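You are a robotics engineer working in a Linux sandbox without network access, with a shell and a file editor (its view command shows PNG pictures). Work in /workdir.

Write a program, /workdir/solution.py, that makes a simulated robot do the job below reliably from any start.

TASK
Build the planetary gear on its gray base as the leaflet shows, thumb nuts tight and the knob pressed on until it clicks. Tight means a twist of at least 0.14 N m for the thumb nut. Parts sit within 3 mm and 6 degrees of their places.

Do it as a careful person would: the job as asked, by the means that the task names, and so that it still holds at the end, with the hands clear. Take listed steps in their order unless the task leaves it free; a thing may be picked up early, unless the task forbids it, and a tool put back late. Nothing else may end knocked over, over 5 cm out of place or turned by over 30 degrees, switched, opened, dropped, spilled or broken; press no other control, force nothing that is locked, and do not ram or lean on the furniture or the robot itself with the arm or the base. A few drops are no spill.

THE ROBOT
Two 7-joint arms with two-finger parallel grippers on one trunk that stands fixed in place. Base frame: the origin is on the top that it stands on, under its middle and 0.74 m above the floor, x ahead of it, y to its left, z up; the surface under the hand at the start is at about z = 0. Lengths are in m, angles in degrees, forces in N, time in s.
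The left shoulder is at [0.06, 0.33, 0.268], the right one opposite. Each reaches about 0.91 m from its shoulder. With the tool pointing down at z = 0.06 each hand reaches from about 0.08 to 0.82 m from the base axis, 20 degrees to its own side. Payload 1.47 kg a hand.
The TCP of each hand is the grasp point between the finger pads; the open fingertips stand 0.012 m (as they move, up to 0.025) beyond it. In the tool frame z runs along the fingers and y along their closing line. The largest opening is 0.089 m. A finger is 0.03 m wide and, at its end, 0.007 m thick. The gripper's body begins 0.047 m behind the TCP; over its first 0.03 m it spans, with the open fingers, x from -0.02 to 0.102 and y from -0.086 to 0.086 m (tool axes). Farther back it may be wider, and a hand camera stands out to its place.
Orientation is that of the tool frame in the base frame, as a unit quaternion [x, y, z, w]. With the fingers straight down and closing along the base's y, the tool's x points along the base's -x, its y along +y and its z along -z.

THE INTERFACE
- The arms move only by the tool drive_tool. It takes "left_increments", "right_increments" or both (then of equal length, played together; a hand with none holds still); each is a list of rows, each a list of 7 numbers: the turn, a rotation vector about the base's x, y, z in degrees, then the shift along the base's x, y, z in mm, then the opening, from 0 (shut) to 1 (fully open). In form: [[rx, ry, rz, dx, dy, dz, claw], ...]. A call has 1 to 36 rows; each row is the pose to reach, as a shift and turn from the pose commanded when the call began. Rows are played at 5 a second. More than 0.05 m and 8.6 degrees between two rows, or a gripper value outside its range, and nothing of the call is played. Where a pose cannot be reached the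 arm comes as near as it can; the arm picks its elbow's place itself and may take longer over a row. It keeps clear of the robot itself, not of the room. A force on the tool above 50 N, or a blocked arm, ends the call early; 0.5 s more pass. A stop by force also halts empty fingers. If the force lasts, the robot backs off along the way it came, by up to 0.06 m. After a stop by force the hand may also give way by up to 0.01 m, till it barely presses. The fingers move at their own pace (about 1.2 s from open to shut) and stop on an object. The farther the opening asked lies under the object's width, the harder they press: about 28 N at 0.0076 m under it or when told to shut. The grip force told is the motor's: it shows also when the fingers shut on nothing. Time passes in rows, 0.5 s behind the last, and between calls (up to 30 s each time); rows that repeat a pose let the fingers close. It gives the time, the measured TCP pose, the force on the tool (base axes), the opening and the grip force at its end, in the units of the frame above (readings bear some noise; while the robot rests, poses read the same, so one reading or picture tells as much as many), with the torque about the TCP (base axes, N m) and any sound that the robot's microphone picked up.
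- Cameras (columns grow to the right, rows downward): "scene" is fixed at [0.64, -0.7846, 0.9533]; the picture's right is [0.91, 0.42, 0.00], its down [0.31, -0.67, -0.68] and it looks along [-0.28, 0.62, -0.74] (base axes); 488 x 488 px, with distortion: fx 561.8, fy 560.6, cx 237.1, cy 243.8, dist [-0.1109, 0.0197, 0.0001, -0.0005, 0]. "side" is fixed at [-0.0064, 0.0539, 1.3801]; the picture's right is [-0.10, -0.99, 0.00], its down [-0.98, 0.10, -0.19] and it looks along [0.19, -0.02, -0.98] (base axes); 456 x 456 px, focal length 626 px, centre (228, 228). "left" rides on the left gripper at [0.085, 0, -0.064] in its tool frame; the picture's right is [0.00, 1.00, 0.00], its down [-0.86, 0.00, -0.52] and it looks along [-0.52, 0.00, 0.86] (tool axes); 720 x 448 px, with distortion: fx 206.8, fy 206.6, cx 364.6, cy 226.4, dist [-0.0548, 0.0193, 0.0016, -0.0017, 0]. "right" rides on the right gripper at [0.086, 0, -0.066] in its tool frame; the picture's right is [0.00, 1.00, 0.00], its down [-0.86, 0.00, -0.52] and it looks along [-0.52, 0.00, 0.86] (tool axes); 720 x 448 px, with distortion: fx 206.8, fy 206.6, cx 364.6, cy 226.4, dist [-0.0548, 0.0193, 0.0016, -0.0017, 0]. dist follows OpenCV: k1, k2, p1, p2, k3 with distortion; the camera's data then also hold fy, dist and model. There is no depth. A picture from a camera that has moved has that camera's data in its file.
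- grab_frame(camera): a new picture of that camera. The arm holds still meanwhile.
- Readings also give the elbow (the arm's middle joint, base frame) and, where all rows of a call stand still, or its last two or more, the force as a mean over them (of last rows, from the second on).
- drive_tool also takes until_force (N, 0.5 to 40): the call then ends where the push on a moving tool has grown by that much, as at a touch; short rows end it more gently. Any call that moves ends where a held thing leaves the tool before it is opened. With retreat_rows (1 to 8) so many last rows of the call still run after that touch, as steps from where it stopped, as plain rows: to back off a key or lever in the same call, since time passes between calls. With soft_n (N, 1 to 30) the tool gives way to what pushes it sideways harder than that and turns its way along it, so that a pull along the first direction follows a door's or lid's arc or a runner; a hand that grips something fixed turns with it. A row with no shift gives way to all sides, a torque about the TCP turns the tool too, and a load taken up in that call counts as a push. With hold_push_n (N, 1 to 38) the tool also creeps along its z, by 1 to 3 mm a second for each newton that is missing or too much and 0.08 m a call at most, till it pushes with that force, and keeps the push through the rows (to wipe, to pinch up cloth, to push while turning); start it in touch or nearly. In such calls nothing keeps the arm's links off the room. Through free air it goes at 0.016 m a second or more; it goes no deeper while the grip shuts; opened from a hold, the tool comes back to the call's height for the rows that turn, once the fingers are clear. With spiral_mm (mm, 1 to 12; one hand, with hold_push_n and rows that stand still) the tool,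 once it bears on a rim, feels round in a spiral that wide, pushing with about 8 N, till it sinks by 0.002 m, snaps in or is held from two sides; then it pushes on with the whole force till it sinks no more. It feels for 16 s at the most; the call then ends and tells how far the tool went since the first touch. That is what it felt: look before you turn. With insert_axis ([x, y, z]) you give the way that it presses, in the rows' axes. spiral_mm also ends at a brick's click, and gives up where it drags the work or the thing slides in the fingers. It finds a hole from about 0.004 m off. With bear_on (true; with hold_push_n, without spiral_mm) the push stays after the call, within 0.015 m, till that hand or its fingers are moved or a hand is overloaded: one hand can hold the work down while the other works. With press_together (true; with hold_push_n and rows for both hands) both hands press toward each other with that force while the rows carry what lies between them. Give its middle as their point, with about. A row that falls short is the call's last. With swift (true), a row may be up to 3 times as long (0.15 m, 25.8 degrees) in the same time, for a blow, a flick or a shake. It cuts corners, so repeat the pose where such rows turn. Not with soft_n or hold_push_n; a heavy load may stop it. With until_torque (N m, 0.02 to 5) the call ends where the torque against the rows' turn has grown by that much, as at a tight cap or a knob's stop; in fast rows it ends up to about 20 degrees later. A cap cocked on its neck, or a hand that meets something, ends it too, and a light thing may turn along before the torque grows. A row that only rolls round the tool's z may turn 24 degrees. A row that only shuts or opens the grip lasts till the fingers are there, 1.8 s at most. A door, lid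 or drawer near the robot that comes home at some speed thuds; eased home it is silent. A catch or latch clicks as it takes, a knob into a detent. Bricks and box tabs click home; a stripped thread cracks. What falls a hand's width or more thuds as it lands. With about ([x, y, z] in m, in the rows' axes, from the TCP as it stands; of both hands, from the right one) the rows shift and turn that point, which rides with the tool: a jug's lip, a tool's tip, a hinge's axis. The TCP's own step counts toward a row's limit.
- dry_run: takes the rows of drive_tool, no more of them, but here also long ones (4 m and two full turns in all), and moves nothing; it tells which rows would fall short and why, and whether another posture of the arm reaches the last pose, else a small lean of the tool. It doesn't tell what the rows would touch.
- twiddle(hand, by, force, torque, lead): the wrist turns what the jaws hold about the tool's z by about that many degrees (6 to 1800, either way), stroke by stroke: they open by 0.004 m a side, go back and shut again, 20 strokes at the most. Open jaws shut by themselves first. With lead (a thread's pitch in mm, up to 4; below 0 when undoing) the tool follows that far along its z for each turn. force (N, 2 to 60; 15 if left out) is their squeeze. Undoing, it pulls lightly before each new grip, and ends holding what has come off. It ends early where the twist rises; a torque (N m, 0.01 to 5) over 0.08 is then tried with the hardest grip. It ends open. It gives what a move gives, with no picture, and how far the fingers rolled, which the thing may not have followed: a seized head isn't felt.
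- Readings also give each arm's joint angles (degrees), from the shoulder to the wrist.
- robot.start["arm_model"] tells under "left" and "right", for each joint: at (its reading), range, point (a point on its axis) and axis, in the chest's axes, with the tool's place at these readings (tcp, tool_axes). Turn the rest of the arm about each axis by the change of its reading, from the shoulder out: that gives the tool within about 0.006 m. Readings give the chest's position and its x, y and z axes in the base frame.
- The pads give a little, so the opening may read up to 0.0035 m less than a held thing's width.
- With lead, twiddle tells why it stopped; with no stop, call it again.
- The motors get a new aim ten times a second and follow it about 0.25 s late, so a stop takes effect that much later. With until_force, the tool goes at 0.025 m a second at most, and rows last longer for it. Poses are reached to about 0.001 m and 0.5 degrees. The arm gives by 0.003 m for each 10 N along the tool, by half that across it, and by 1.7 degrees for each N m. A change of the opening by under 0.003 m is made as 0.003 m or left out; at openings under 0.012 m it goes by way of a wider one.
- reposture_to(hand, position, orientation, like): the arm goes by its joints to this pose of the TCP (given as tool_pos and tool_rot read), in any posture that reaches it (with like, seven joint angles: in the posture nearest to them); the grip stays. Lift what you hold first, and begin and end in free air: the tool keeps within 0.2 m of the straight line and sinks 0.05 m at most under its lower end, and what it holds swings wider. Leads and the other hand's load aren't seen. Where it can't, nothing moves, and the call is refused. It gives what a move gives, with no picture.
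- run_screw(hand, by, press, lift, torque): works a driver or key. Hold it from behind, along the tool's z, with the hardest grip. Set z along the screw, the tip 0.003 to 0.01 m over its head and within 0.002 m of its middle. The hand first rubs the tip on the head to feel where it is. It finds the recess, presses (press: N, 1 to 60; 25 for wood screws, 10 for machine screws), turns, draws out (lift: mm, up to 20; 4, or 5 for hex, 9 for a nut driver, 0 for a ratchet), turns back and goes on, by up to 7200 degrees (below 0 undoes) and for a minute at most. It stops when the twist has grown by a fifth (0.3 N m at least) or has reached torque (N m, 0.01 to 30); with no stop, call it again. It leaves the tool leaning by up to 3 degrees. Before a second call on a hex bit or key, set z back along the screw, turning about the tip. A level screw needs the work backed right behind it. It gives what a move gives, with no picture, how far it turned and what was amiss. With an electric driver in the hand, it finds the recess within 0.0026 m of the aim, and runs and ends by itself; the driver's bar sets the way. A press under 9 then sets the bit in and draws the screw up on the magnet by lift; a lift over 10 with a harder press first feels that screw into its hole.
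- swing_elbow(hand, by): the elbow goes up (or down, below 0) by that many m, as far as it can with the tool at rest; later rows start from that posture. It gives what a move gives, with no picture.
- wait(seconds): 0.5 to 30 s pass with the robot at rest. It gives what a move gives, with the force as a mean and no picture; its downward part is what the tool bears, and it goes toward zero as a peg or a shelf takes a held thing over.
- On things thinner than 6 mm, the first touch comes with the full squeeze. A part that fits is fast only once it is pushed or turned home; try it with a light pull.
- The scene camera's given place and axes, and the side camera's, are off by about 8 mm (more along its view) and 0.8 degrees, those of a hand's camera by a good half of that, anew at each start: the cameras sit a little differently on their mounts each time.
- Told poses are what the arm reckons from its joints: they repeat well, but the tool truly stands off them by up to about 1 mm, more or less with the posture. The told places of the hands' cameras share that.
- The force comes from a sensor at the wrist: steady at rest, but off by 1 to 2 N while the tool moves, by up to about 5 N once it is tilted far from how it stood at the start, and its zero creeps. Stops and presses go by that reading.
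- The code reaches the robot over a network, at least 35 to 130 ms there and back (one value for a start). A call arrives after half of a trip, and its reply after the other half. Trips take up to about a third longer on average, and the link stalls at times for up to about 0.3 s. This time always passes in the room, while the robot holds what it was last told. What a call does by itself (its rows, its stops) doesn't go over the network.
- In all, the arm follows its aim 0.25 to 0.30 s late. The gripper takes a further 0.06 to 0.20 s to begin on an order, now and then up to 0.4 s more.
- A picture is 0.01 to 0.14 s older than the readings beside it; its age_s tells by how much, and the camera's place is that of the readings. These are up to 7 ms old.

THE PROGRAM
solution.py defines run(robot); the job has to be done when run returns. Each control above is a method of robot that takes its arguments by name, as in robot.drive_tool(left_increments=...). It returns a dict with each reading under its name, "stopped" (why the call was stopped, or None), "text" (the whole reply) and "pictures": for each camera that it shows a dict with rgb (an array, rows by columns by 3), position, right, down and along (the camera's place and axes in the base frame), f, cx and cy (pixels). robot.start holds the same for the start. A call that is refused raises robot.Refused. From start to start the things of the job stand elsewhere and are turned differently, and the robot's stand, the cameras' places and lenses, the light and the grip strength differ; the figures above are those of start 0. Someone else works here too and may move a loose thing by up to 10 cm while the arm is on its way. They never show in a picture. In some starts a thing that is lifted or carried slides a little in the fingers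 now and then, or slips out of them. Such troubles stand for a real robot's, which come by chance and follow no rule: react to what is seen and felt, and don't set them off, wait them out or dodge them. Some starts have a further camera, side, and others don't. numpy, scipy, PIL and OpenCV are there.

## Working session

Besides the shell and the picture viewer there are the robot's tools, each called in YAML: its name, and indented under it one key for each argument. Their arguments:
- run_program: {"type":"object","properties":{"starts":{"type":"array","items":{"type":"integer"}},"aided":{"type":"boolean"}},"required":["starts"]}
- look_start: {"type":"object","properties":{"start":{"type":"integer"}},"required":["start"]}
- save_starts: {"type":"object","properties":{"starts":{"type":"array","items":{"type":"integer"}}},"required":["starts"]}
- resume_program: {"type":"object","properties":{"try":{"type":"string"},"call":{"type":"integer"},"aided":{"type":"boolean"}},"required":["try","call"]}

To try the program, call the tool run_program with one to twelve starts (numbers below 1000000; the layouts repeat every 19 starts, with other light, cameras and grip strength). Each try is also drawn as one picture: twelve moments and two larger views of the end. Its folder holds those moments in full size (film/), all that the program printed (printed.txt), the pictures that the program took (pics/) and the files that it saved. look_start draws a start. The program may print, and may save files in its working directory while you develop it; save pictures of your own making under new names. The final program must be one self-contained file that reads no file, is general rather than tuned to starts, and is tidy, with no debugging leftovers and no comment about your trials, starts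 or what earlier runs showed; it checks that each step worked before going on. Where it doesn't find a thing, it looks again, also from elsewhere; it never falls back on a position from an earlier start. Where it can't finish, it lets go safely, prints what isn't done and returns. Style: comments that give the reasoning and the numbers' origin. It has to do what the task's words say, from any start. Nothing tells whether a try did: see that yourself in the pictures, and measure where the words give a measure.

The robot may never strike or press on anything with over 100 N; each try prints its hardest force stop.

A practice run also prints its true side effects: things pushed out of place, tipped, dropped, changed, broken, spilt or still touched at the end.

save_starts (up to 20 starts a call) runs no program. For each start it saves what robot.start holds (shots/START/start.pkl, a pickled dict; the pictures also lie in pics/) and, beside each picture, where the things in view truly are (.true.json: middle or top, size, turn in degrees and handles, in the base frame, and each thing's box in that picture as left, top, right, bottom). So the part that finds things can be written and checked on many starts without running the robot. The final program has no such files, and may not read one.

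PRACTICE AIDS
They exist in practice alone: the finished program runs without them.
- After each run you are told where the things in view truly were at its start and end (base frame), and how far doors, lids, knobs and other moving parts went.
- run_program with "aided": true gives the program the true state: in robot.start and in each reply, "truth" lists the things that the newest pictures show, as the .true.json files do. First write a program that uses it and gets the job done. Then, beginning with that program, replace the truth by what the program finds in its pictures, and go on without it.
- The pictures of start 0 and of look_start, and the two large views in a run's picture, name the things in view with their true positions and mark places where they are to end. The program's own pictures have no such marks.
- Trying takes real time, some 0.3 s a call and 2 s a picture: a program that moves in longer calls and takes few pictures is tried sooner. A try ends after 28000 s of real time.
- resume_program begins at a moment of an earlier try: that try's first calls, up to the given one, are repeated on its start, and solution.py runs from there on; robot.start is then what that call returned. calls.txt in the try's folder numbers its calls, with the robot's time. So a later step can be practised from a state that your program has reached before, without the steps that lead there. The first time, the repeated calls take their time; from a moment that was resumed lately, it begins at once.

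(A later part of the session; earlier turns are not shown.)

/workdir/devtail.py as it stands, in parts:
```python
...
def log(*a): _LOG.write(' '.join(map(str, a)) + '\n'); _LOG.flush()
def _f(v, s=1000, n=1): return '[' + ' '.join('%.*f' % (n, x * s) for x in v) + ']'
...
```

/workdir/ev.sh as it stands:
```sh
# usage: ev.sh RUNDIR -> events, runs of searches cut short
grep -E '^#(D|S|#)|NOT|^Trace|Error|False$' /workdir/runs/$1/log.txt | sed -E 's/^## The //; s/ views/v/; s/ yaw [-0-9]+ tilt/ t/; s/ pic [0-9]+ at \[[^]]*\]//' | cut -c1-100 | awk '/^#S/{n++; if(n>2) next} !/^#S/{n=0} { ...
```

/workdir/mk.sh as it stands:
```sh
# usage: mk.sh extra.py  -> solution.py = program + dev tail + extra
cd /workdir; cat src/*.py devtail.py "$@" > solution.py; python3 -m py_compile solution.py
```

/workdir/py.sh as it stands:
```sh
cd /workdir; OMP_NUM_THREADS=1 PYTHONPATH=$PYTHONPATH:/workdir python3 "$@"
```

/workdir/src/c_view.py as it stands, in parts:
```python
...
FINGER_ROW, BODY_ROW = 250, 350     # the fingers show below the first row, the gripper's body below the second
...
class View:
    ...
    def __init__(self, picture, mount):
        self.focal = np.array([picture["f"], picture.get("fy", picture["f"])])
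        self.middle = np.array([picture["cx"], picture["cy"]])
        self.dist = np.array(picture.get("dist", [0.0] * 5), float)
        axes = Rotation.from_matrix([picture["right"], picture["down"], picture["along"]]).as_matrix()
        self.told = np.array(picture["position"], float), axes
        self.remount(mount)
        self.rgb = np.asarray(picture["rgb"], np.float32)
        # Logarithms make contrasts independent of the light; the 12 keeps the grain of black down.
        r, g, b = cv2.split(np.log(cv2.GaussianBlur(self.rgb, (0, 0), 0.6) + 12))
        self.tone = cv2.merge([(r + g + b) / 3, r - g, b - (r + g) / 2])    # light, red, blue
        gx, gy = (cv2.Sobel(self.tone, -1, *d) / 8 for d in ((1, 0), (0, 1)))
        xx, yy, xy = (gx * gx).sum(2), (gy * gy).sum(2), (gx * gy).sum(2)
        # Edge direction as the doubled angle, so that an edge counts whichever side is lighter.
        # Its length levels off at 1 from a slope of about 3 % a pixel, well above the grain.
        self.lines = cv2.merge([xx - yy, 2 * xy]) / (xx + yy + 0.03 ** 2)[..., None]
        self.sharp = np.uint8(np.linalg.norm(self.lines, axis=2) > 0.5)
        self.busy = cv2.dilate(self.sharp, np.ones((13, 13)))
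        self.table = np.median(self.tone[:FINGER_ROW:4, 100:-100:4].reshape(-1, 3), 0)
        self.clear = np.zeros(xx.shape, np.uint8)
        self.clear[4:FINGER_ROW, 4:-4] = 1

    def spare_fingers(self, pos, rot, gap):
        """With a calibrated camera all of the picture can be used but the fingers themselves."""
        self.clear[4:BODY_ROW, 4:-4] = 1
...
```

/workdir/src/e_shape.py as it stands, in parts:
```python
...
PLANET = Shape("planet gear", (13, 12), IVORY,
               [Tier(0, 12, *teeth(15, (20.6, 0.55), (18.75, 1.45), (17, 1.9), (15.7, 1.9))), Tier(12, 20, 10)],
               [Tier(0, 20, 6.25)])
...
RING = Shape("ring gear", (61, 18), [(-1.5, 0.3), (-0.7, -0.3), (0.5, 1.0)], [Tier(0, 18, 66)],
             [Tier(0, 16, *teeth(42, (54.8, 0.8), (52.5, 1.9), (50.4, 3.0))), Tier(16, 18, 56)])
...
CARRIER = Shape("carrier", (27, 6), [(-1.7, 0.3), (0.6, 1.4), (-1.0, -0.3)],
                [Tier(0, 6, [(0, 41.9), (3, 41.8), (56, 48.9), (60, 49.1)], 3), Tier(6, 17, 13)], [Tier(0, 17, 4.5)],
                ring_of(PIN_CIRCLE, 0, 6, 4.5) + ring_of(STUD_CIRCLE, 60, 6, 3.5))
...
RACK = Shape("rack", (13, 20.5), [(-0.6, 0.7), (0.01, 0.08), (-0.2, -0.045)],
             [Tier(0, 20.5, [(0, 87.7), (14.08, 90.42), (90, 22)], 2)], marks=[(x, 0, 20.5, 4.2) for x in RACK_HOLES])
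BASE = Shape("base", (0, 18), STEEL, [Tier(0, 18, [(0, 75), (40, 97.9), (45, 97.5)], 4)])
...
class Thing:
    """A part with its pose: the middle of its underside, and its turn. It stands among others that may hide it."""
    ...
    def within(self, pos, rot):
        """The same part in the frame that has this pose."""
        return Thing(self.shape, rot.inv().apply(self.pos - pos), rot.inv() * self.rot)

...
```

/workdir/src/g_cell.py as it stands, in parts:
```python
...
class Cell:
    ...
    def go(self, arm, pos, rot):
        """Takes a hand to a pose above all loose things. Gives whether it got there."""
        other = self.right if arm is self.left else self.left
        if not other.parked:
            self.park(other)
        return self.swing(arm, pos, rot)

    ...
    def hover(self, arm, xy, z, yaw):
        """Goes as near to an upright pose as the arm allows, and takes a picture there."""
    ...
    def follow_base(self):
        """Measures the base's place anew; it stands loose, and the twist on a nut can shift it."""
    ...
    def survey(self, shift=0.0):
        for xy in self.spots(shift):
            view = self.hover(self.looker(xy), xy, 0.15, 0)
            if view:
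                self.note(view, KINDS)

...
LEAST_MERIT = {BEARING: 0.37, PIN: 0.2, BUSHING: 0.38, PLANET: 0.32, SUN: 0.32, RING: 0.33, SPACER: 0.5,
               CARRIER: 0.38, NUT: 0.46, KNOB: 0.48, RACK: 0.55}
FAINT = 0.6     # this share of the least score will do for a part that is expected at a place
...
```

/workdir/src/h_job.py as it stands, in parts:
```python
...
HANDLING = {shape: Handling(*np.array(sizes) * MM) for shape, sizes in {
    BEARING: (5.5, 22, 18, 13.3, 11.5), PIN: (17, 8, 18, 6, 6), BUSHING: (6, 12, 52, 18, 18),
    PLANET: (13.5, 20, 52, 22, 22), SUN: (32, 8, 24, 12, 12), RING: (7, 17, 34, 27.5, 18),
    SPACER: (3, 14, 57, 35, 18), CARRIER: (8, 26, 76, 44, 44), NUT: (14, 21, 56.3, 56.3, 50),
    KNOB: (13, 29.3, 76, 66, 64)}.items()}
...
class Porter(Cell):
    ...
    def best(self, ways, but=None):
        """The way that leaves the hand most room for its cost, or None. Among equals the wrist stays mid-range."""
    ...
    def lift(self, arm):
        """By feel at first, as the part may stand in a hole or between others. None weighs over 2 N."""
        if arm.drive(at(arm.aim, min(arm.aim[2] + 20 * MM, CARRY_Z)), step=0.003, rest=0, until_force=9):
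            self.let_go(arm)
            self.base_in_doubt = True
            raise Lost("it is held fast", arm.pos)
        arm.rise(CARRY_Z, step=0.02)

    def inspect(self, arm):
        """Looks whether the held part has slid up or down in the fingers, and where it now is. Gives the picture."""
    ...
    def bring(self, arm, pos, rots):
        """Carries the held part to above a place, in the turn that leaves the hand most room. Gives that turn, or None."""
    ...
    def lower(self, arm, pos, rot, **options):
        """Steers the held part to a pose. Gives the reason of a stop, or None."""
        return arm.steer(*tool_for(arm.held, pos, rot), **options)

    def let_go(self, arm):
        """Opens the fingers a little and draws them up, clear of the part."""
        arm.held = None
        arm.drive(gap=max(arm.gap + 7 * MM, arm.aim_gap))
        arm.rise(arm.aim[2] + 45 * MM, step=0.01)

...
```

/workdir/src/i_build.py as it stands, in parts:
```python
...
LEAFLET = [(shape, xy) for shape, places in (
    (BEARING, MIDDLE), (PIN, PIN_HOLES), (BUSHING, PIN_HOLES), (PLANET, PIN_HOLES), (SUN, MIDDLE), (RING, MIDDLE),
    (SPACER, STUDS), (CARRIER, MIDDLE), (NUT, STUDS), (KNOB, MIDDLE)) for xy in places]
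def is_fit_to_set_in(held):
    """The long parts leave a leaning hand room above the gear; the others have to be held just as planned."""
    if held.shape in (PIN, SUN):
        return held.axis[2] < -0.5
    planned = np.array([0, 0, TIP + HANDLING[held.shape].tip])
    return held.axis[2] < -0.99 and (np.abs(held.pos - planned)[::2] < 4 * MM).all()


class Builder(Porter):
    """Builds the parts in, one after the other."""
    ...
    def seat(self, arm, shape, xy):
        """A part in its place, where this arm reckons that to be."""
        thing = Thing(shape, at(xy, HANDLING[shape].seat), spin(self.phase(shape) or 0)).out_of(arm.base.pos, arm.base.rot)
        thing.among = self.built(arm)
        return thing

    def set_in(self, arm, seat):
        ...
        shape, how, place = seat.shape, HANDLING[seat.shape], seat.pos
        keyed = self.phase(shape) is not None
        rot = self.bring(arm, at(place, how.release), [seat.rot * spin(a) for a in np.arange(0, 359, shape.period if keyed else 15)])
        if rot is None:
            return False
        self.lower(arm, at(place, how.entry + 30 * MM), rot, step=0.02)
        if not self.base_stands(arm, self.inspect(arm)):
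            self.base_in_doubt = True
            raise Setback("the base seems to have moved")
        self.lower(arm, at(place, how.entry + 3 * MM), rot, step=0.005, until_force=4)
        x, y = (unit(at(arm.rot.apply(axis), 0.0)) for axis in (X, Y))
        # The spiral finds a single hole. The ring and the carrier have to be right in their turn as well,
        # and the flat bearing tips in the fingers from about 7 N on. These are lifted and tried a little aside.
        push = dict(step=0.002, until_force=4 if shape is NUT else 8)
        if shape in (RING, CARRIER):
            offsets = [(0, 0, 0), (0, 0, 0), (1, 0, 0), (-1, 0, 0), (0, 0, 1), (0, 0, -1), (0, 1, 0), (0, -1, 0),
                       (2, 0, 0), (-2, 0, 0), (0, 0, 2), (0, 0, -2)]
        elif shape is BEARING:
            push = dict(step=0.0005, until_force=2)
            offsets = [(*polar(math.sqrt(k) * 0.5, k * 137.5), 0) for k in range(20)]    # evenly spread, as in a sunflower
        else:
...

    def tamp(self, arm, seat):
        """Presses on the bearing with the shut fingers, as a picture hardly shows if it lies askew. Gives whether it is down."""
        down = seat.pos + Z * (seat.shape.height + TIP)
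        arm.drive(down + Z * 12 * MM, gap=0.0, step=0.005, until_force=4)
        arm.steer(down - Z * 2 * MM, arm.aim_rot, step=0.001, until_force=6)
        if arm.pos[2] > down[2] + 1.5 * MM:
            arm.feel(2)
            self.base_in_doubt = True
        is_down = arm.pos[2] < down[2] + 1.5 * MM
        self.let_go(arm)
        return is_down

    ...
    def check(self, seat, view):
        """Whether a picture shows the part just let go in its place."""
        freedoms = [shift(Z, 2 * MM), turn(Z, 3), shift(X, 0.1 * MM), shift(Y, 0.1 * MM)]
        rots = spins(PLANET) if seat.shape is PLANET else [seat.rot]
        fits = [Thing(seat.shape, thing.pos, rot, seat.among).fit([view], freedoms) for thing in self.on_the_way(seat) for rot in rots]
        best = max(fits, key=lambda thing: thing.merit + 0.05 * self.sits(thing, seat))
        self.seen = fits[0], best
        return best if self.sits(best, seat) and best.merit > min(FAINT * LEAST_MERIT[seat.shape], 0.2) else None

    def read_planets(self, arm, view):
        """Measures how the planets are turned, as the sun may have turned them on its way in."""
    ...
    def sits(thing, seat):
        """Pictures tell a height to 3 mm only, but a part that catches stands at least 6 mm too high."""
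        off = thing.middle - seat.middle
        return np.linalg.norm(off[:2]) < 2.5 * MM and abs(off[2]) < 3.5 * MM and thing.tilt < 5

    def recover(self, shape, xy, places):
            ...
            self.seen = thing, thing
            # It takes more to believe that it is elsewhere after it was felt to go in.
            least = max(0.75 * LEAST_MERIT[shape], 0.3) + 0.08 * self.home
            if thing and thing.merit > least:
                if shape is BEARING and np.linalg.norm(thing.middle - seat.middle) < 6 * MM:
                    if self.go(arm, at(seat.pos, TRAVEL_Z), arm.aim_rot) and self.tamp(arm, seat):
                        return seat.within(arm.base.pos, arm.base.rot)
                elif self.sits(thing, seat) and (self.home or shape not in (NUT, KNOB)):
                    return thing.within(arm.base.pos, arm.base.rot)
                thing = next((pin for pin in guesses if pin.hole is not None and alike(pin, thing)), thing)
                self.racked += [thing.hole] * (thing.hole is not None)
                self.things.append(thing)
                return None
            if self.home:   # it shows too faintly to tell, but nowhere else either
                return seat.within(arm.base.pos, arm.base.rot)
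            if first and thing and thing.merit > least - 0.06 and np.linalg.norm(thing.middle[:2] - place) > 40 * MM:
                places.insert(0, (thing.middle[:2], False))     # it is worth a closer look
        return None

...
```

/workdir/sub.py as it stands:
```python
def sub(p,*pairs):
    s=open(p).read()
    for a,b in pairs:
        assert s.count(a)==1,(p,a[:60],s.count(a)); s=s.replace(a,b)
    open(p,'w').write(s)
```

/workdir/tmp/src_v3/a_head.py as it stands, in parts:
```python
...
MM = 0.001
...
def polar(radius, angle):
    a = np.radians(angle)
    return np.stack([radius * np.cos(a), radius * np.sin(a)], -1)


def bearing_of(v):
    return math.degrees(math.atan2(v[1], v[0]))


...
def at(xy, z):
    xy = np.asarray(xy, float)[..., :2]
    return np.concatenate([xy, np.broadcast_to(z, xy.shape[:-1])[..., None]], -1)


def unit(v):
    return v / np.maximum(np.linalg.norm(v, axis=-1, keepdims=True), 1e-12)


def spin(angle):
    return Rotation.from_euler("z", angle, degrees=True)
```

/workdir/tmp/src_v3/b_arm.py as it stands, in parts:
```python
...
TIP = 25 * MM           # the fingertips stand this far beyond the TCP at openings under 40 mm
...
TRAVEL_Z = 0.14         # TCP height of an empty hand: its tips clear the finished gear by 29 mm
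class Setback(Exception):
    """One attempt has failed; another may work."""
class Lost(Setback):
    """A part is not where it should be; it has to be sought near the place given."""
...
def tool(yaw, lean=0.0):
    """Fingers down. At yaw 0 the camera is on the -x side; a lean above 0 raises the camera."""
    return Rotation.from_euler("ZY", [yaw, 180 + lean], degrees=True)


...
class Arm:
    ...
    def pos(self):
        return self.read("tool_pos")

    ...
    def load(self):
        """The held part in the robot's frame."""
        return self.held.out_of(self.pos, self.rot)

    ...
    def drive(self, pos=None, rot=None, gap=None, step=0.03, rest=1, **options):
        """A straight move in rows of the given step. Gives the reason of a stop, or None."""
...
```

```bash
cd /workdir && cp -r src tmp/src_v4 && cat > tmp/e1.py <<'EOF'
from sub import sub
sub('src/i_build.py',
('''            raise Setback("the base seems to have moved")
        self.lower(arm, at(place, how.entry + 3 * MM)''',
'''            raise Setback("the base seems to have moved")
        if shape in (RING, CARRIER) and not is_fit_to_set_in(arm.held):
            self.lift(arm)
            return False
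        self.lower(arm, at(place, how.entry + 3 * MM)'''),
('''    def tamp(self, arm, seat):
        """Presses on the bearing with the shut fingers, as a picture hardly shows if it lies askew. Gives whether it is down."""
        down = seat.pos + Z * (seat.shape.height + TIP)
        arm.drive(down + Z * 12 * MM, gap=0.0, step=0.005, until_force=4)
''',
'''    def tamp(self, arm, seat, aside=(0.0, 0.0)):
        """Presses with the shut fingers on a part that may lie askew in its seat. Gives whether it is down there."""
        down = seat.pos + at(aside, seat.shape.height + TIP)
        arm.drive(down + Z * (seat.shape.height + 2 * MM), gap=0.0, step=0.005, until_force=4)
'''),
('''        return best if self.sits(best, seat) and best.merit > min(FAINT * LEAST_MERIT[seat.shape], 0.2) else None
''',
'''        least = LEAST_MERIT[RING] if seat.shape is RING else min(FAINT * LEAST_MERIT[seat.shape], 0.2)
        return best if self.sits(best, seat) and best.merit > least else None
'''),
('''        """Pictures tell a height to 3 mm only, but a part that catches stands at least 6 mm too high."""
        off = thing.middle - seat.middle
        return np.linalg.norm(off[:2]) < 2.5 * MM and abs(off[2]) < 3.5 * MM and thing.tilt < 5
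''',
'''        """Pictures tell a small part's height to 3 mm only, but one that catches stands at least 6 mm too high.

        The ring can catch on one side alone; being large, it is also told better.
        """
        off, (height, tilt) = thing.middle - seat.middle, (2 * MM, 2.5) if seat.shape is RING else (3.5 * MM, 5)
        return np.linalg.norm(off[:2]) < 2.5 * MM and abs(off[2]) < height and thing.tilt < tilt
'''),
('''                    return thing.within(arm.base.pos, arm.base.rot)
                thing = next(''',
'''                    return thing.within(arm.base.pos, arm.base.rot)
                elif shape is RING and np.linalg.norm((thing.middle - seat.middle)[:2]) < 5 * MM and thing.bottom < 30 * MM:
                    # Part way on, it leaves no room for a finger inside it, so its high side is pressed down.
                    aside = polar(58 * MM, bearing_of(-thing.axis))
                    if any(self.go(arm, at(seat.pos[:2] + aside, TRAVEL_Z), tool(bearing_of(aside) + a)) for a in (-90, 90)):
                        self.tamp(arm, seat, aside)
                    self.home = False
                    raise Lost("it lay askew", seat.pos)
                thing = next('''),
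)
sub('src/c_view.py',
('''        self.clear[4:FINGER_ROW, 4:-4] = 1

''','''        self.clear[4:FINGER_ROW, 4:-4] = 1
        self.open = self.clear > 0      # where no known thing has its edges

'''))
EOF
sh py.sh tmp/e1.py
cat > tmp/mkres.py <<'EOF'
# usage: mkres.py RUNDIR searchNNN  -> tmp/res.py restores the state and goes on with a Lost at the search place
import sys,pickle,numpy as np
d=sys.argv[1]; cal=pickle.load(open(f'runs/{d}/cal.pkl','rb')); s=pickle.load(open(f'runs/{d}/{sys.argv[2]}.pkl','rb'))
L=lambda v:[round(float(x),6) for x in v]
st=dict(cal={k:(L(m),L(p),float(y)) for k,(m,p,y) in cal.items()},side=s['side'],base=(L(s['base'][0]),float(s['base'][1])),xy=L(s['xy']),
 things=[(n,L(p),L(q)) for n,p,q in s['things']],seated=[(n,L(p),L(q)) for n,p,q in s['seated']])
open('tmp/res.py','w').write('''
_ST=%r
_SH={s.name:s for s in HANDLING}; _SH['rack']=RACK
def _prep2(self):
    b=_ST['cal'][_ST['side']]; dp=np.array(_ST['base'][0])-b[1]; dy=_ST['base'][1]-b[2]
    for a in self.arms:
        m,p,y=_ST['cal'][a.side]; a.mount=np.array(m); a.base=Thing(BASE,np.array(p)+dp,spin(y+dy)); a.aim_gap=a.gap
    self.base=self.left.base.pos[:2]; self.left.wall=self.base[1]+0.49; self.racked=[]; self.right.parked=True
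    self.things=[Thing(_SH[n],p,Rotation.from_quat(q)) for n,p,q in _ST['things']]
    self.seated=[Thing(_SH[n],p,Rotation.from_quat(q)) for n,p,q in _ST['seated']]
    del LEAFLET[len(self.seated)+%d:]; del LEAFLET[:len(self.seated)]
Builder.prepare=_prep2
_att=Builder.attempt; _first=[1]
def _att2(self,shape,xy,tries):
    if _first: _first.pop(); raise Lost('resumed',np.array(_ST['xy']))
    return _att(self,shape,xy,tries)
Builder.attempt=_att2
'''%(st,int(sys.argv[3])))
EOF
sh py.sh tmp/mkres.py 038_start85 search139 1 && sh mk.sh tmp/devrun.py tmp/res.py && echo ok
```

```text
ok
```

resume_program:
  try: "038_start85"
  call: 525
  aided: true

```text
start 85: the program ran to its end; ended at 1014 s after 85 calls; force stops 0; side effects: none; picture: runs/039_start85/film.png
truly, at the start (base frame, m): ball bearing middle [0.3, 0.102, 0.006], turned -54.0 degrees; planet pin middle [0.432, 0.245, 0.029], turned -90.0 degrees; flanged bushing middle [0.499, 0.439, 0.01], turned -105.0 degrees; planet gear middle [0.179, 0.376, 0.01], turned 38.0 degrees; tall spacer middle [0.461, 0.362, 0.013], turned 92.0 degrees; planet pin middle [0.432, 0.205, 0.029], turned -90.0 degrees; flanged bushing middle [0.212, 0.066, 0.01], turned -104.0 degrees; planet gear middle [0.192, 0.227, 0.01], turned -92.0 degrees; tall spacer middle [0.495, 0.476, 0.013], turned -13.0 degrees; planet pin middle [0.433, 0.165, 0.029], turned -90.0 degrees; flanged bushing middle [0.516, 0.11, 0.01], turned -77.0 degrees; planet gear middle [0.209, 0.008, 0.01], turned -18.0 degrees; tall spacer middle [0.364, 0.182, 0.013], turned -90.0 degrees; sun gear middle [0.325, 0.049, 0.032], turned -13.0 degrees; ring gear middle [0.111, 0.53, 0.009], turned -52.0 degrees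; carrier plate middle [0.489, 0.628, 0.009], turned -130.0 degrees
truly, at the end (base frame, m): ball bearing middle [0.315, 0.38, 0.02], turned -39.0 degrees; planet pin middle [0.298, 0.351, 0.029], turned -104.0 degrees; flanged bushing middle [0.298, 0.35, 0.028], turned -166.0 degrees; planet gear middle [0.298, 0.409, 0.028], turned 2.0 degrees; tall spacer middle [0.461, 0.362, 0.013], turned 92.0 degrees; planet pin middle [0.298, 0.409, 0.029], turned 0.0 degrees; flanged bushing middle [0.212, 0.066, 0.01], turned -104.0 degrees; planet gear middle [0.24, 0.663, 0.01], turned 40.0 degrees; tall spacer middle [0.495, 0.476, 0.013], turned -13.0 degrees; planet pin middle [0.349, 0.38, 0.029], turned 31.0 degrees; flanged bushing middle [0.442, 0.052, 0.01], turned -85.0 degrees; planet gear middle [0.348, 0.382, 0.028], turned 119.0 degrees; tall spacer middle [0.364, 0.182, 0.013], turned -90.0 degrees; sun gear middle [0.311, 0.371, 0.045], turned 23.0 degrees; ring gear middle [0.315, 0.38, 0.027], turned -76.0 degrees; carrier plate middle [0.489, 0.628, 0.009], turned -130.0 degrees
The ring gear: resumed.
The planetary gear is built.
```

```bash
cd /workdir && cat runs/039_start85/log.txt | cut -c1-170 | head -70
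```

```text
## The ring gear: resumed.
   1 driv l 855 [317.5 439.9 109.2] y176.4 F[0.2 -0.1 0.3] T[0.03 0.03 0.00] g30.0   
   2 driv l 857 [316.9 439.9 153.8] y176.3 F[0.2 -0.2 0.3] T[0.05 0.03 0.00] g30.0   
   3 repo l 860 [315.6 381.1 140.4] y56.2 F[-0.1 -0.3 0.4] T[0.05 -0.01 0.01] g30.0   
   4 pic#1 left
   5 repo l 862 [316.1 381.1 140.4] y146.2 F[0.0 -0.4 0.4] T[0.06 0.02 0.01] g30.0   
   6 pic#2 left
   7 repo l 865 [316.1 381.3 140.2] y-123.5 F[0.1 -0.4 0.2] T[0.06 0.02 0.00] g30.0   
   8 pic#3 left
   9 repo l 867 [316.1 381.3 140.0] y-33.7 F[0.0 -0.2 0.4] T[0.05 -0.01 0.00] g30.0   
  10 pic#4 left
#S ring pic 4 at [316 381] 4 views 5s [316.0 380.7 23.3] tilt 1 m0.06 TRUE [-13.0 -239.7 -1.3] yaw 1 tilt 12
  11 repo l 874 [270.0 721.3 380.5] y36.7 F[0.4 -0.2 0.0] T[0.05 0.06 0.01] g30.0   
  12 repo r 876 [362.7 -461.1 380.1] y1.9 F[1.7 1.0 0.4] T[-0.17 0.23 -0.02] g88.8   
  13 repo r 882 [415.9 54.9 150.3] y12.9 F[1.6 0.8 0.5] T[-0.13 0.22 -0.02] g88.8   
  14 repo r 884 [621.2 55.0 149.7] y-0.1 F[1.8 0.8 0.4] T[-0.13 0.24 -0.01] g88.8   
  15 pic#5 right
  16 repo r 886 [415.5 54.0 149.8] y12.6 F[1.4 0.8 0.4] T[-0.14 0.21 -0.03] g88.8   
  17 repo r 893 [362.9 -459.8 380.0] y1.7 F[1.8 0.5 0.2] T[-0.08 0.26 -0.01] g88.8   
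  18 repo r 894 [269.6 -419.8 379.8] y1.7 F[1.5 0.9 0.6] T[-0.13 0.22 -0.03] g88.8   
  19 repo l 900 [214.9 1.1 150.1] y-0.0 F[0.2 -0.2 0.4] T[0.04 0.02 0.00] g30.0   
  20 pic#6 left
  21 repo l 902 [375.1 1.2 150.2] y0.1 F[0.2 -0.5 0.3] T[0.08 0.02 0.01] g30.0   
  22 pic#7 left
  23 repo l 905 [530.3 1.7 149.6] y0.0 F[0.3 -0.1 0.2] T[0.01 0.04 0.00] g30.0   
  24 pic#8 left
  25 repo l 908 [530.6 220.0 150.3] y-0.1 F[0.1 -0.5 0.5] T[0.08 0.02 0.00] g30.0   
  26 pic#9 left
  27 repo l 910 [375.0 220.2 149.7] y-0.1 F[0.1 -0.6 0.5] T[0.10 0.02 0.00] g30.0   
  28 pic#10 left
  29 repo l 914 [235.2 206.3 150.7] y0.0 F[0.0 -0.3 0.5] T[0.06 0.00 0.00] g30.0   
  30 pic#11 left
  31 repo l 920 [234.8 455.3 149.4] y-0.0 F[0.0 -0.4 0.3] T[0.08 0.00 0.00] g30.0   
  32 pic#12 left
  33 repo l 923 [373.9 441.0 150.2] y0.0 F[0.1 -0.4 0.4] T[0.07 0.03 0.01] g30.0   
  34 pic#13 left
  35 repo l 925 [530.0 440.6 149.8] y-0.0 F[-0.1 -0.5 0.2] T[0.08 -0.03 0.01] g30.0   
  36 pic#14 left
  37 repo l 928 [528.8 662.0 149.9] y0.1 F[0.0 -0.3 0.3] T[0.06 -0.01 0.01] g30.0   
  38 pic#15 left
  39 repo l 930 [375.6 660.2 150.0] y0.0 F[0.2 -0.4 0.5] T[0.08 0.02 0.00] g30.0   
  40 pic#16 left
  41 repo l 932 [215.4 660.7 149.9] y0.1 F[0.2 -0.5 0.2] T[0.09 0.04 0.00] g30.0   
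  42 pic#17 left
  43 repo l 939 [315.7 381.3 140.3] y56.4 F[0.3 -0.5 0.5] T[0.09 0.05 0.00] g30.0   
  44 pic#18 left
  45 repo l 942 [315.8 381.1 140.2] y146.5 F[0.0 -0.4 0.3] T[0.08 0.01 0.00] g30.0   
  46 pic#19 left
  47 repo l 944 [316.0 381.4 139.9] y-123.7 F[0.0 -0.4 0.6] T[0.07 0.00 0.00] g30.0   
  48 pic#20 left
  49 repo l 947 [316.3 381.1 139.5] y-33.6 F[-0.1 -0.4 0.5] T[0.08 0.00 0.00] g30.0   
  50 pic#21 left
#S ring pic 21 at [316 381] 4 views 5s [304.6 141.6 22.0] tilt 12 m0.36 TRUE [-1.6 -0.6 -0.0] yaw -0 tilt 12
#F ring gear rin[306 143]36
  51 repo l 955 [327.3 188.9 140.1] y152.5 F[-0.1 -0.6 0.4] T[0.09 0.01 0.01] g30.0   
   dry every row is in reach
  52 driv l 958 [326.8 189.0 85.1] y152.5 F[0.0 -0.6 0.7] T[0.08 0.03 0.02] g30.0 {'until_force': 5}  
  53 pic#22 left
  54 driv l 962 [325.4 188.6 55.4] y152.9 F[0.0 -0.8 0.8] T[0.11 0.02 0.03] g30.0 {'until_force': 4}  
  55 driv l 964 [325.4 188.6 55.4] y152.9 F[-0.3 -0.7 1.5] T[0.05 0.07 -0.03] g15.9   
  56 driv l 966 [325.8 189.1 74.9] y152.9 F[-0.2 -0.6 -1.6] T[0.19 -0.06 0.01] g15.9 {'until_force': 9}  
  57 driv l 968 [325.2 188.7 160.8] y152.9 F[-0.1 -0.7 -1.7] T[0.21 -0.06 0.02] g15.9   
  58 repo l 969 [348.8 90.3 159.6] y150.0 F[0.1 -0.1 -1.9] T[0.14 -0.05 -0.01] g15.9   
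  59 driv l 971 [349.2 91.4 62.1] y150.1 F[0.0 -0.3 -1.8] T[0.18 -0.07 0.00] g15.9   
  60 driv l 975 [348.6 91.2 32.5] y150.1 F[-0.1 -0.5 -2.1] T[0.20 -0.09 0.00] g15.9 {'until_force': 2} STOP the force on the tool changed by as much as was as 
  61 driv l 976 [348.6 91.2 32.5] y150.1 F[-0.2 -0.5 0.4] T[0.08 -0.02 0.00] g22.7   
  62 driv l 978 [349.1 90.8 77.7] y150.1 F[-0.2 -0.2 0.5] T[0.04 -0.03 0.00] g22.7   
#F ring gear rin[320 41]0
  63 driv l 979 [348.6 91.1 139.9] y150.1 F[0.3 -0.3 0.3] T[0.05 0.05 0.00] g22.7   
  64 repo l 981 [272.6 9.6 139.8] y124.6 F[-0.1 -0.4 0.4] T[0.08 0.00 0.00] g22.7   
```

```bash
cd /workdir && for d in runs/036_*; do n=$(grep -n '^#F ring' $d/log.txt | head -1 | cut -d: -f1); echo $d $(head -$n $d/log.txt | grep -c '^##') $(head -$n $d/log.txt | grep -cE '^ *[0-9]+ |dry') $(head -$n $d/log.txt | grep -cE 'REFUSED') $(head -$n $d/log.txt | tail -3 | head -2 | cut -c1-60); done
```

```text
runs/036_start62 0 491 0 477 pic#123 left #C sun pic 123 [-0.0 0.2 -1.3] m0.41 [-0.0 0.2 -1.3] m0.41
runs/036_start63 2 328 3 316 pic#88 left #C sun pic 88 [-0.1 -0.1 -0.2] m0.31 [-0.1 -0.1 -0.2] m0.31
runs/036_start64 1 335 11 321 pic#91 left #C sun pic 91 [-0.1 -0.1 -0.5] m0.38 [-0.1 -0.1 -0.5] m0.38
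runs/036_start66 1 413 16 398 pic#105 left #C sun pic 105 [0.0 -0.3 -0.4] m0.36 [0.0 -0.3 -0.4] m0.36
runs/036_start70 0 331 0 319 pic#94 left #C sun pic 94 [-0.2 -0.4 -1.8] m0.38 [-0.2 -0.4 -1.8] m0.38
runs/036_start71 1 561 9 546 pic#146 left #C sun pic 146 [-0.0 -0.1 -0.5] m0.23 [-0.0 -0.1 -0.5] m0.2
runs/036_start78 0 10 0 8 driv l 19 [272.4 363.2 140.4] y126.4 F[-0.1 -0.1 -0.1] 9 repo l 20 [285.9 324.7 149.8] y126.4 F[-0.1 -0.1 0.1] T
runs/036_start79 1 348 2 335 pic#101 left #B now [315.3 179.2 0.0] 0.10
```

```bash
cd /workdir && cat > tmp/mkres2.py <<'EOF'
# usage: mkres2.py RUNDIR NSEATED NSTEPS -> tmp/res.py
import sys,pickle,numpy as np
d=sys.argv[1]; cal=pickle.load(open(f'runs/{d}/cal.pkl','rb'))
L=lambda v:[round(float(x),6) for x in v]
st={k:(L(m),L(p),float(y)) for k,(m,p,y) in cal.items()}
open('tmp/res.py','w').write('''
_ST=%r; _N=%d
def _prep2(self):
    for a in self.arms:
        m,p,y=_ST[a.side]; a.mount=np.array(m); a.base=Thing(BASE,np.array(p),spin(y)); a.aim_gap=a.gap
    self.base=self.left.base.pos[:2]; self.left.wall=self.base[1]+0.49; self.racked=[]; self.right.parked=True
    self.seated=[Thing(s,at(xy,HANDLING[s].seat),spin(0)) for s,xy in LEAFLET[:_N]]
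    self.follow_base()
    self.read_planets(self.left, self.hover(self.left,self.base,0.11,self.left.yaw))
    log('planets',[round(t.yaw,1) for t in self.seated if t.shape is PLANET])
    self.survey()
    del LEAFLET[_N+%d:]; del LEAFLET[:_N]
Builder.prepare=_prep2
'''%(st,int(sys.argv[2]),int(sys.argv[3])))
EOF
cat > tmp/cock.py <<'EOF'
_si=Builder.set_in; _once=[1]
def _si2(self,arm,seat):
    if not _once: return _si(self,arm,seat)
    _once.pop(); how=HANDLING[RING]
    rot=self.bring(arm,at(seat.pos,how.release),[seat.rot*spin(a) for a in np.arange(0,359,RING.period)])
    self.lower(arm,at(seat.pos,how.entry+30*MM),rot,step=0.02); self.inspect(arm)
    d=unit(at(arm.pos-seat.pos,0.0)); ax=spin(COCK[1]).apply(np.cross(d,Z))
    rot=Rotation.from_rotvec(ax*COCK[0],degrees=True)*rot
    self.lower(arm,at(seat.pos,how.entry+12*MM),rot,step=0.005)
    self.lower(arm,at(seat.pos+d*COCK[2]*MM,how.release),rot,step=0.002,until_force=4)
    log('#D cock',_f(arm.load.pos)); self.let_go(arm)
    raise Lost('cocked',seat.pos)
Builder.set_in=_si2
EOF
echo 'COCK=(5,0,1.5)' > tmp/p2.py
sh py.sh tmp/mkres2.py 036_start70 11 1 && sh mk.sh tmp/devrun.py tmp/res.py tmp/cock.py tmp/p2.py && sed -n 329,333p runs/036_start70/calls.txt
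```

```text
329 584.0 s drive_tool
330 585.6 s drive_tool
331 585.6 s grab_frame
332 587.4 s drive_tool
333 588.9 s reposture_to
```

resume_program:
  try: "036_start70"
  call: 331
  aided: true

```text
start 70: the program ran to its end; ended at 721 s after 68 calls; force stops 0; side effects: none; picture: runs/040_start70/film.png
truly, at the start (base frame, m): ball bearing middle [0.482, -0.214, 0.006], turned -72.0 degrees; planet pin middle [0.363, -0.017, 0.029], turned -90.0 degrees; flanged bushing middle [0.556, -0.147, 0.01], turned -138.0 degrees; planet gear middle [0.221, -0.197, 0.01], turned 145.0 degrees; tall spacer middle [0.208, -0.02, 0.013], turned -112.0 degrees; planet pin middle [0.363, -0.057, 0.029], turned -90.0 degrees; flanged bushing middle [0.126, 0.047, 0.01], turned 74.0 degrees; planet gear middle [0.417, -0.214, 0.01], turned -96.0 degrees; tall spacer middle [0.441, 0.139, 0.013], turned -162.0 degrees; planet pin middle [0.363, -0.097, 0.029], turned -90.0 degrees; flanged bushing middle [0.214, -0.066, 0.01], turned -134.0 degrees; planet gear middle [0.147, 0.22, 0.01], turned -145.0 degrees; tall spacer middle [0.316, -0.106, 0.013], turned 106.0 degrees; sun gear middle [0.471, 0.197, 0.032], turned 71.0 degrees; ring gear middle [0.271, 0.38, 0.009], turned 40.0 degrees; carrier plate middle [0.475, 0.373, 0.009], turned 86.0 degrees
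truly, at the end (base frame, m): ball bearing middle [0.315, 0.13, 0.017], turned -83.0 degrees; planet pin middle [0.298, 0.101, 0.029], turned -75.0 degrees; flanged bushing middle [0.298, 0.1, 0.028], turned -63.0 degrees; planet gear middle [0.298, 0.159, 0.032], turned -142.0 degrees; tall spacer middle [0.208, -0.02, 0.013], turned -112.0 degrees; planet pin middle [0.298, 0.159, 0.029], turned 7.0 degrees; flanged bushing middle [0.348, 0.13, 0.028], turned 12.0 degrees; planet gear middle [0.298, 0.1, 0.032], turned -71.0 degrees; tall spacer middle [0.441, 0.139, 0.013], turned -162.0 degrees; planet pin middle [0.348, 0.13, 0.029], turned -112.0 degrees; flanged bushing middle [0.298, 0.159, 0.028], turned -70.0 degrees; planet gear middle [0.348, 0.13, 0.032], turned -144.0 degrees; tall spacer middle [0.316, -0.106, 0.013], turned 106.0 degrees; sun gear middle [0.315, 0.13, 0.044], turned 59.0 degrees; ring gear middle [0.315, 0.129, 0.027], turned -34.0 degrees; carrier plate middle [0.475, 0.373, 0.009], turned 86.0 degrees
The ring gear: cocked.
The planetary gear is built.
```

```bash
cd /workdir && grep -v 'pic#' runs/040_start70/log.txt | awk '/#F ring/{f=1} f' | cut -c1-170 | head -60
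```

```text
#F ring gear rin[271 379]56
  41 repo l 674 [281.1 322.2 140.0] y-169.7 F[-0.2 0.3 0.0] T[-0.05 -0.03 -0.02] g15.0   
   dry every row is in reach
  43 driv l 680 [279.8 321.5 58.0] y-169.6 F[0.3 0.7 0.1] T[-0.10 0.06 -0.01] g30.9 {'until_force': 5}  
  45 driv l 682 [280.5 321.7 32.2] y-170.1 F[0.2 0.3 0.1] T[-0.06 0.03 -0.01] g30.9 {'until_force': 4}  
  46 driv l 683 [280.5 321.7 32.2] y-170.1 F[0.4 0.7 0.2] T[0.02 0.11 -0.08] g16.7   
  47 driv l 685 [281.1 321.4 52.2] y-170.1 F[0.1 0.4 -2.2] T[-0.20 -0.01 -0.02] g16.7 {'until_force': 9}  
  48 driv l 687 [280.8 321.9 160.4] y-170.0 F[0.5 0.4 -2.5] T[-0.22 0.05 -0.01] g16.7   
  49 repo l 689 [262.5 101.6 159.6] y116.2 F[-0.1 0.0 -2.3] T[-0.07 0.14 -0.01] g16.7   
  50 driv l 690 [264.0 103.5 96.9] y116.2 F[0.1 0.2 -2.5] T[-0.10 0.14 -0.01] g16.7   
#H ring pic 21 [-0.6 -1.9 0.4] m0.29 [-0.1 -1.0 -0.8] m0.38 took [-0.6 -1.9 0.4] TRUE [1.8 -1.3 -0.7] yaw -1 tilt 1
  52 driv l 693 [266.2 105.6 82.9] y115.8 F[0.2 0.4 -2.7] T[-0.13 0.14 -0.01] g16.7   
  53 driv l 695 [265.1 105.7 64.9] y115.8 F[0.4 0.2 -2.6] T[-0.10 0.17 -0.02] g16.7 {'until_force': 4}  
#D cock [312.8 127.9 27.7]
  54 driv l 697 [265.1 105.7 64.9] y115.8 F[0.2 0.4 -0.4] T[-0.06 0.04 -0.02] g23.5   
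  55 driv l 698 [265.1 105.6 109.5] y115.8 F[0.2 0.1 -0.3] T[-0.03 0.03 -0.02] g23.5   
## The ring gear: cocked.
  56 driv l 700 [265.1 105.6 109.4] y115.8 F[0.3 0.2 -0.2] T[-0.03 0.05 -0.02] g30.3   
  57 driv l 701 [265.3 105.9 155.4] y115.8 F[0.2 0.5 -0.2] T[-0.08 0.03 -0.01] g30.3   
  58 repo l 704 [314.7 128.2 139.9] y6.5 F[0.2 0.2 0.1] T[-0.05 0.03 0.00] g30.3   
  60 repo l 707 [314.3 128.2 139.9] y96.5 F[0.4 0.3 0.0] T[-0.06 0.06 -0.01] g30.3   
  62 repo l 710 [314.2 128.3 139.7] y-173.5 F[0.2 0.4 -0.1] T[-0.07 0.03 -0.01] g30.3   
  64 repo l 712 [314.2 128.0 140.1] y-83.5 F[0.6 0.3 0.1] T[-0.05 0.08 -0.01] g30.3   
#S ring pic 25 at [314 128] 4 views 6s [313.4 127.7 27.2] tilt 0 m0.58 TRUE [1.6 1.3 -0.2] yaw -0 tilt 0
## The planetary gear is built.
  66 repo l 720 [269.8 468.5 380.3] y8.3 F[0.6 0.7 -0.4] T[-0.08 0.07 -0.02] g30.3   
  67 repo r 721 [268.9 -571.6 380.3] y-23.9 F[-0.5 0.0 0.0] T[0.00 -0.09 0.02] g88.7   
```

```bash
cd /workdir && sed -i 's/rot=Rotation.from_rotvec(ax\*COCK\[0\],degrees=True)\*rot/rot=Rotation.from_rotvec(ax*COCK[0],degrees=True)*spin(COCK[3])*rot/' tmp/cock.py && echo 'COCK=(8,0,-3,1.5)' > tmp/p2.py && sh mk.sh tmp/devrun.py tmp/res.py tmp/cock.py tmp/p2.py
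```

```text
(no output)
```

resume_program:
  try: "036_start70"
  call: 331
  aided: true

```text
start 70: the program ran to its end; ended at 772 s after 92 calls; force stops 0; side effects: none; picture: runs/041_start70/film.png
truly, at the start (base frame, m): ball bearing middle [0.482, -0.214, 0.006], turned -72.0 degrees; planet pin middle [0.363, -0.017, 0.029], turned -90.0 degrees; flanged bushing middle [0.556, -0.147, 0.01], turned -138.0 degrees; planet gear middle [0.221, -0.197, 0.01], turned 145.0 degrees; tall spacer middle [0.208, -0.02, 0.013], turned -112.0 degrees; planet pin middle [0.363, -0.057, 0.029], turned -90.0 degrees; flanged bushing middle [0.126, 0.047, 0.01], turned 74.0 degrees; planet gear middle [0.417, -0.214, 0.01], turned -96.0 degrees; tall spacer middle [0.441, 0.139, 0.013], turned -162.0 degrees; planet pin middle [0.363, -0.097, 0.029], turned -90.0 degrees; flanged bushing middle [0.214, -0.066, 0.01], turned -134.0 degrees; planet gear middle [0.147, 0.22, 0.01], turned -145.0 degrees; tall spacer middle [0.316, -0.106, 0.013], turned 106.0 degrees; sun gear middle [0.471, 0.197, 0.032], turned 71.0 degrees; ring gear middle [0.271, 0.38, 0.009], turned 40.0 degrees; carrier plate middle [0.475, 0.373, 0.009], turned 86.0 degrees
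truly, at the end (base frame, m): planet pin middle [0.298, 0.101, 0.029], turned -76.0 degrees; planet gear middle [0.298, 0.158, 0.032], turned -135.0 degrees; tall spacer middle [0.208, -0.02, 0.013], turned -112.0 degrees; planet pin middle [0.298, 0.159, 0.029], turned 8.0 degrees; planet gear middle [0.299, 0.101, 0.032], turned -63.0 degrees; tall spacer middle [0.441, 0.139, 0.013], turned -162.0 degrees; planet pin middle [0.348, 0.13, 0.029], turned -114.0 degrees; flanged bushing middle [0.298, 0.159, 0.028], turned -65.0 degrees; planet gear middle [0.348, 0.13, 0.032], turned -140.0 degrees; tall spacer middle [0.316, -0.106, 0.013], turned 106.0 degrees; sun gear middle [0.315, 0.13, 0.044], turned 51.0 degrees; ring gear middle [0.316, 0.129, 0.027], turned -31.0 degrees; carrier plate middle [0.475, 0.373, 0.009], turned 86.0 degrees; thumb nut middle [0.507, 0.065, 0.011], turned 83.0 degrees; thumb nut middle [0.497, -0.087, 0.011], turned -4.0 degrees; thumb nut middle [0.357, 0.252, 0.011], turned -35.0 degrees
The ring gear: cocked.
The ring gear: it lay askew.
The planetary gear is built.
```

```bash
cd /workdir && grep -v 'pic#' runs/041_start70/log.txt | awk '/#H ring/{f=1} f' | grep -v 'repo' | cut -c1-150 | head -40
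```

```text
#H ring pic 21 [-0.9 -1.7 -0.7] m0.62 [-0.7 -1.5 -0.7] m0.60 took [-0.9 -1.7 -0.7] TRUE [0.8 -0.4 -0.7] yaw 0 tilt 0
  52 driv l 692 [268.2 105.8 86.8] y117.6 F[0.1 0.6 -2.7] T[-0.16 0.13 -0.01] g16.7   
  53 driv l 695 [271.3 107.3 68.8] y117.6 F[0.4 0.1 -2.1] T[-0.14 0.15 -0.01] g16.7 {'until_force': 4} STOP the force on the tool changed by as much a
#D cock [317.1 129.7 28.7]
  54 driv l 697 [271.3 106.7 69.4] y117.6 F[0.2 -1.7 1.5] T[-0.10 0.05 -0.04] g23.1   
  55 driv l 698 [271.4 107.9 113.5] y117.6 F[0.2 0.2 -0.1] T[-0.05 0.04 -0.02] g23.5   
## The ring gear: cocked.
  56 driv l 699 [270.9 107.1 113.7] y117.6 F[0.4 0.6 -0.1] T[-0.10 0.07 -0.02] g30.3   
  57 driv l 701 [271.3 107.1 158.6] y117.6 F[0.5 0.3 -0.1] T[-0.06 0.07 -0.02] g30.3   
#S ring pic 25 at [314 128] 4 views 7s [317.7 130.2 34.4] tilt 6 m0.54 TRUE [1.3 1.8 -0.4] yaw -1 tilt 6
  67 driv l 725 [281.9 80.3 81.3] y146.6 F[0.2 0.1 -0.1] T[-0.04 0.04 -0.01] g0.0 {'until_force': 4}  
  68 driv l 728 [282.6 79.3 73.9] y146.6 F[0.2 0.5 1.1] T[-0.06 0.09 -0.01] g0.0 {'until_force': 6} STOP the force on the tool changed by as much as w
  69 driv l 732 [281.1 78.6 66.5] y146.8 F[-0.2 0.8 1.7] T[-0.09 0.04 -0.01] g0.0 {'hold_push_n': 8, 'spiral_mm': 2, 'insert_axis': [0, 0, -1]} STOP i
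  70 driv l 733 [281.1 78.6 65.5] y146.8 F[0.4 0.5 0.0] T[-0.08 0.05 -0.01] g8.2   
  71 driv l 735 [281.2 78.8 111.1] y146.8 F[0.2 0.5 -0.5] T[-0.08 0.04 -0.02] g8.2   
## The ring gear: it lay askew.
  72 driv l 736 [281.2 78.9 111.0] y146.8 F[0.3 0.5 -0.4] T[-0.08 0.05 -0.03] g15.0   
  73 driv l 738 [281.2 78.9 156.0] y146.8 F[0.3 0.3 -0.2] T[-0.06 0.06 -0.02] g15.0   
#B now [314.4 128.4 0.0] 0.38
#S ring pic 33 at [314 128] 4 views 5s [314.4 127.0 27.6] tilt 0 m0.56 TRUE [1.6 2.0 -0.6] yaw -0 tilt 0
## The planetary gear is built.
```

```bash
cd /workdir && sh ev.sh 038_start88 30; awk '/#F sun/{f=1} f' runs/038_start88/log.txt | grep -E '^#(F|#|S|D)|pic#' | cut -c1-120 | head -60
```

```text
sun gear: things no longer stand where they were seen.
sun gear: things no longer stand where they were seen.
#D sun gear table [300.7 -122.9 160.2]
sun gear: it slipped out of the fingers.
#S sun  4v 24s [297.0 -110.3 13.2] tilt 107 m0.38 TRUE [2.0 0.3 -0.2] t 106
#S sun  4v 6s [333.7 -60.7 13.2] tilt 107 m0.07 TRUE [-126.7 -21.3 13.8] t 39
#D ring gear over [360.7 212.7 159.7]
ring gear: it slipped out of the fingers.
#S ring 4v 5s [315.1 179.4 27.3] tilt 0 m0.56 TRUE [0.9 0.6 -0.3] t 0
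#D carrier near [354.7 248.6 160.3]
carrier: it slipped out of the fingers.
#S carr 4v 8s [365.2 277.2 20.6] tilt 14 m0.53 TRUE [2.8 -3.2 0.4] t 16
planetary gear is built.
#F sun gear sun[301 -123]46
 268 pic#76 left
## The sun gear: things no longer stand where they were seen.
 271 pic#77 right
 273 pic#78 right
 275 pic#79 right
 277 pic#80 right
 280 pic#81 left
 282 pic#82 left
 284 pic#83 left
 286 pic#84 left
 288 pic#85 left
 290 pic#86 left
 292 pic#87 left
 294 pic#88 left
 296 pic#89 left
#F sun gear sun[300 -122]54
 298 pic#90 left
## The sun gear: things no longer stand where they were seen.
 301 pic#91 right
 303 pic#92 right
 305 pic#93 right
 307 pic#94 right
 310 pic#95 left
 312 pic#96 left
 314 pic#97 left
 316 pic#98 left
 318 pic#99 left
 320 pic#100 left
 322 pic#101 left
 324 pic#102 left
 326 pic#103 left
#F sun gear sun[300 -122]50
 328 pic#104 left
 330 pic#105 left
#D sun gear table [300.7 -122.9 160.2]
## The sun gear: it slipped out of the fingers.
 337 pic#106 left
 339 pic#107 left
 341 pic#108 left
 343 pic#109 left
#S sun  pic 109 at [306 -3] 4 views 24s [297.0 -110.3 13.2] tilt 107 m0.38 TRUE [2.0 0.3 -0.2] yaw 0 tilt 106
#F sun gear sun[300 -80]38
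 346 pic#110 left
 358 pic#111 left
 360 pic#112 left
 362 pic#113 left
 364 pic#114 left
#S sun  pic 114 at [210 -83] 4 views 6s [333.7 -60.7 13.2] tilt 107 m0.07 TRUE [-126.7 -21.3 13.8] yaw -5 tilt 39
 367 pic#115 right
 369 pic#116 right
 371 pic#117 right
 373 pic#118 right
 376 pic#119 left
 378 pic#120 left
 380 pic#121 left
 382 pic#122 left
 384 pic#123 left
 386 pic#124 left
 388 pic#125 left
```

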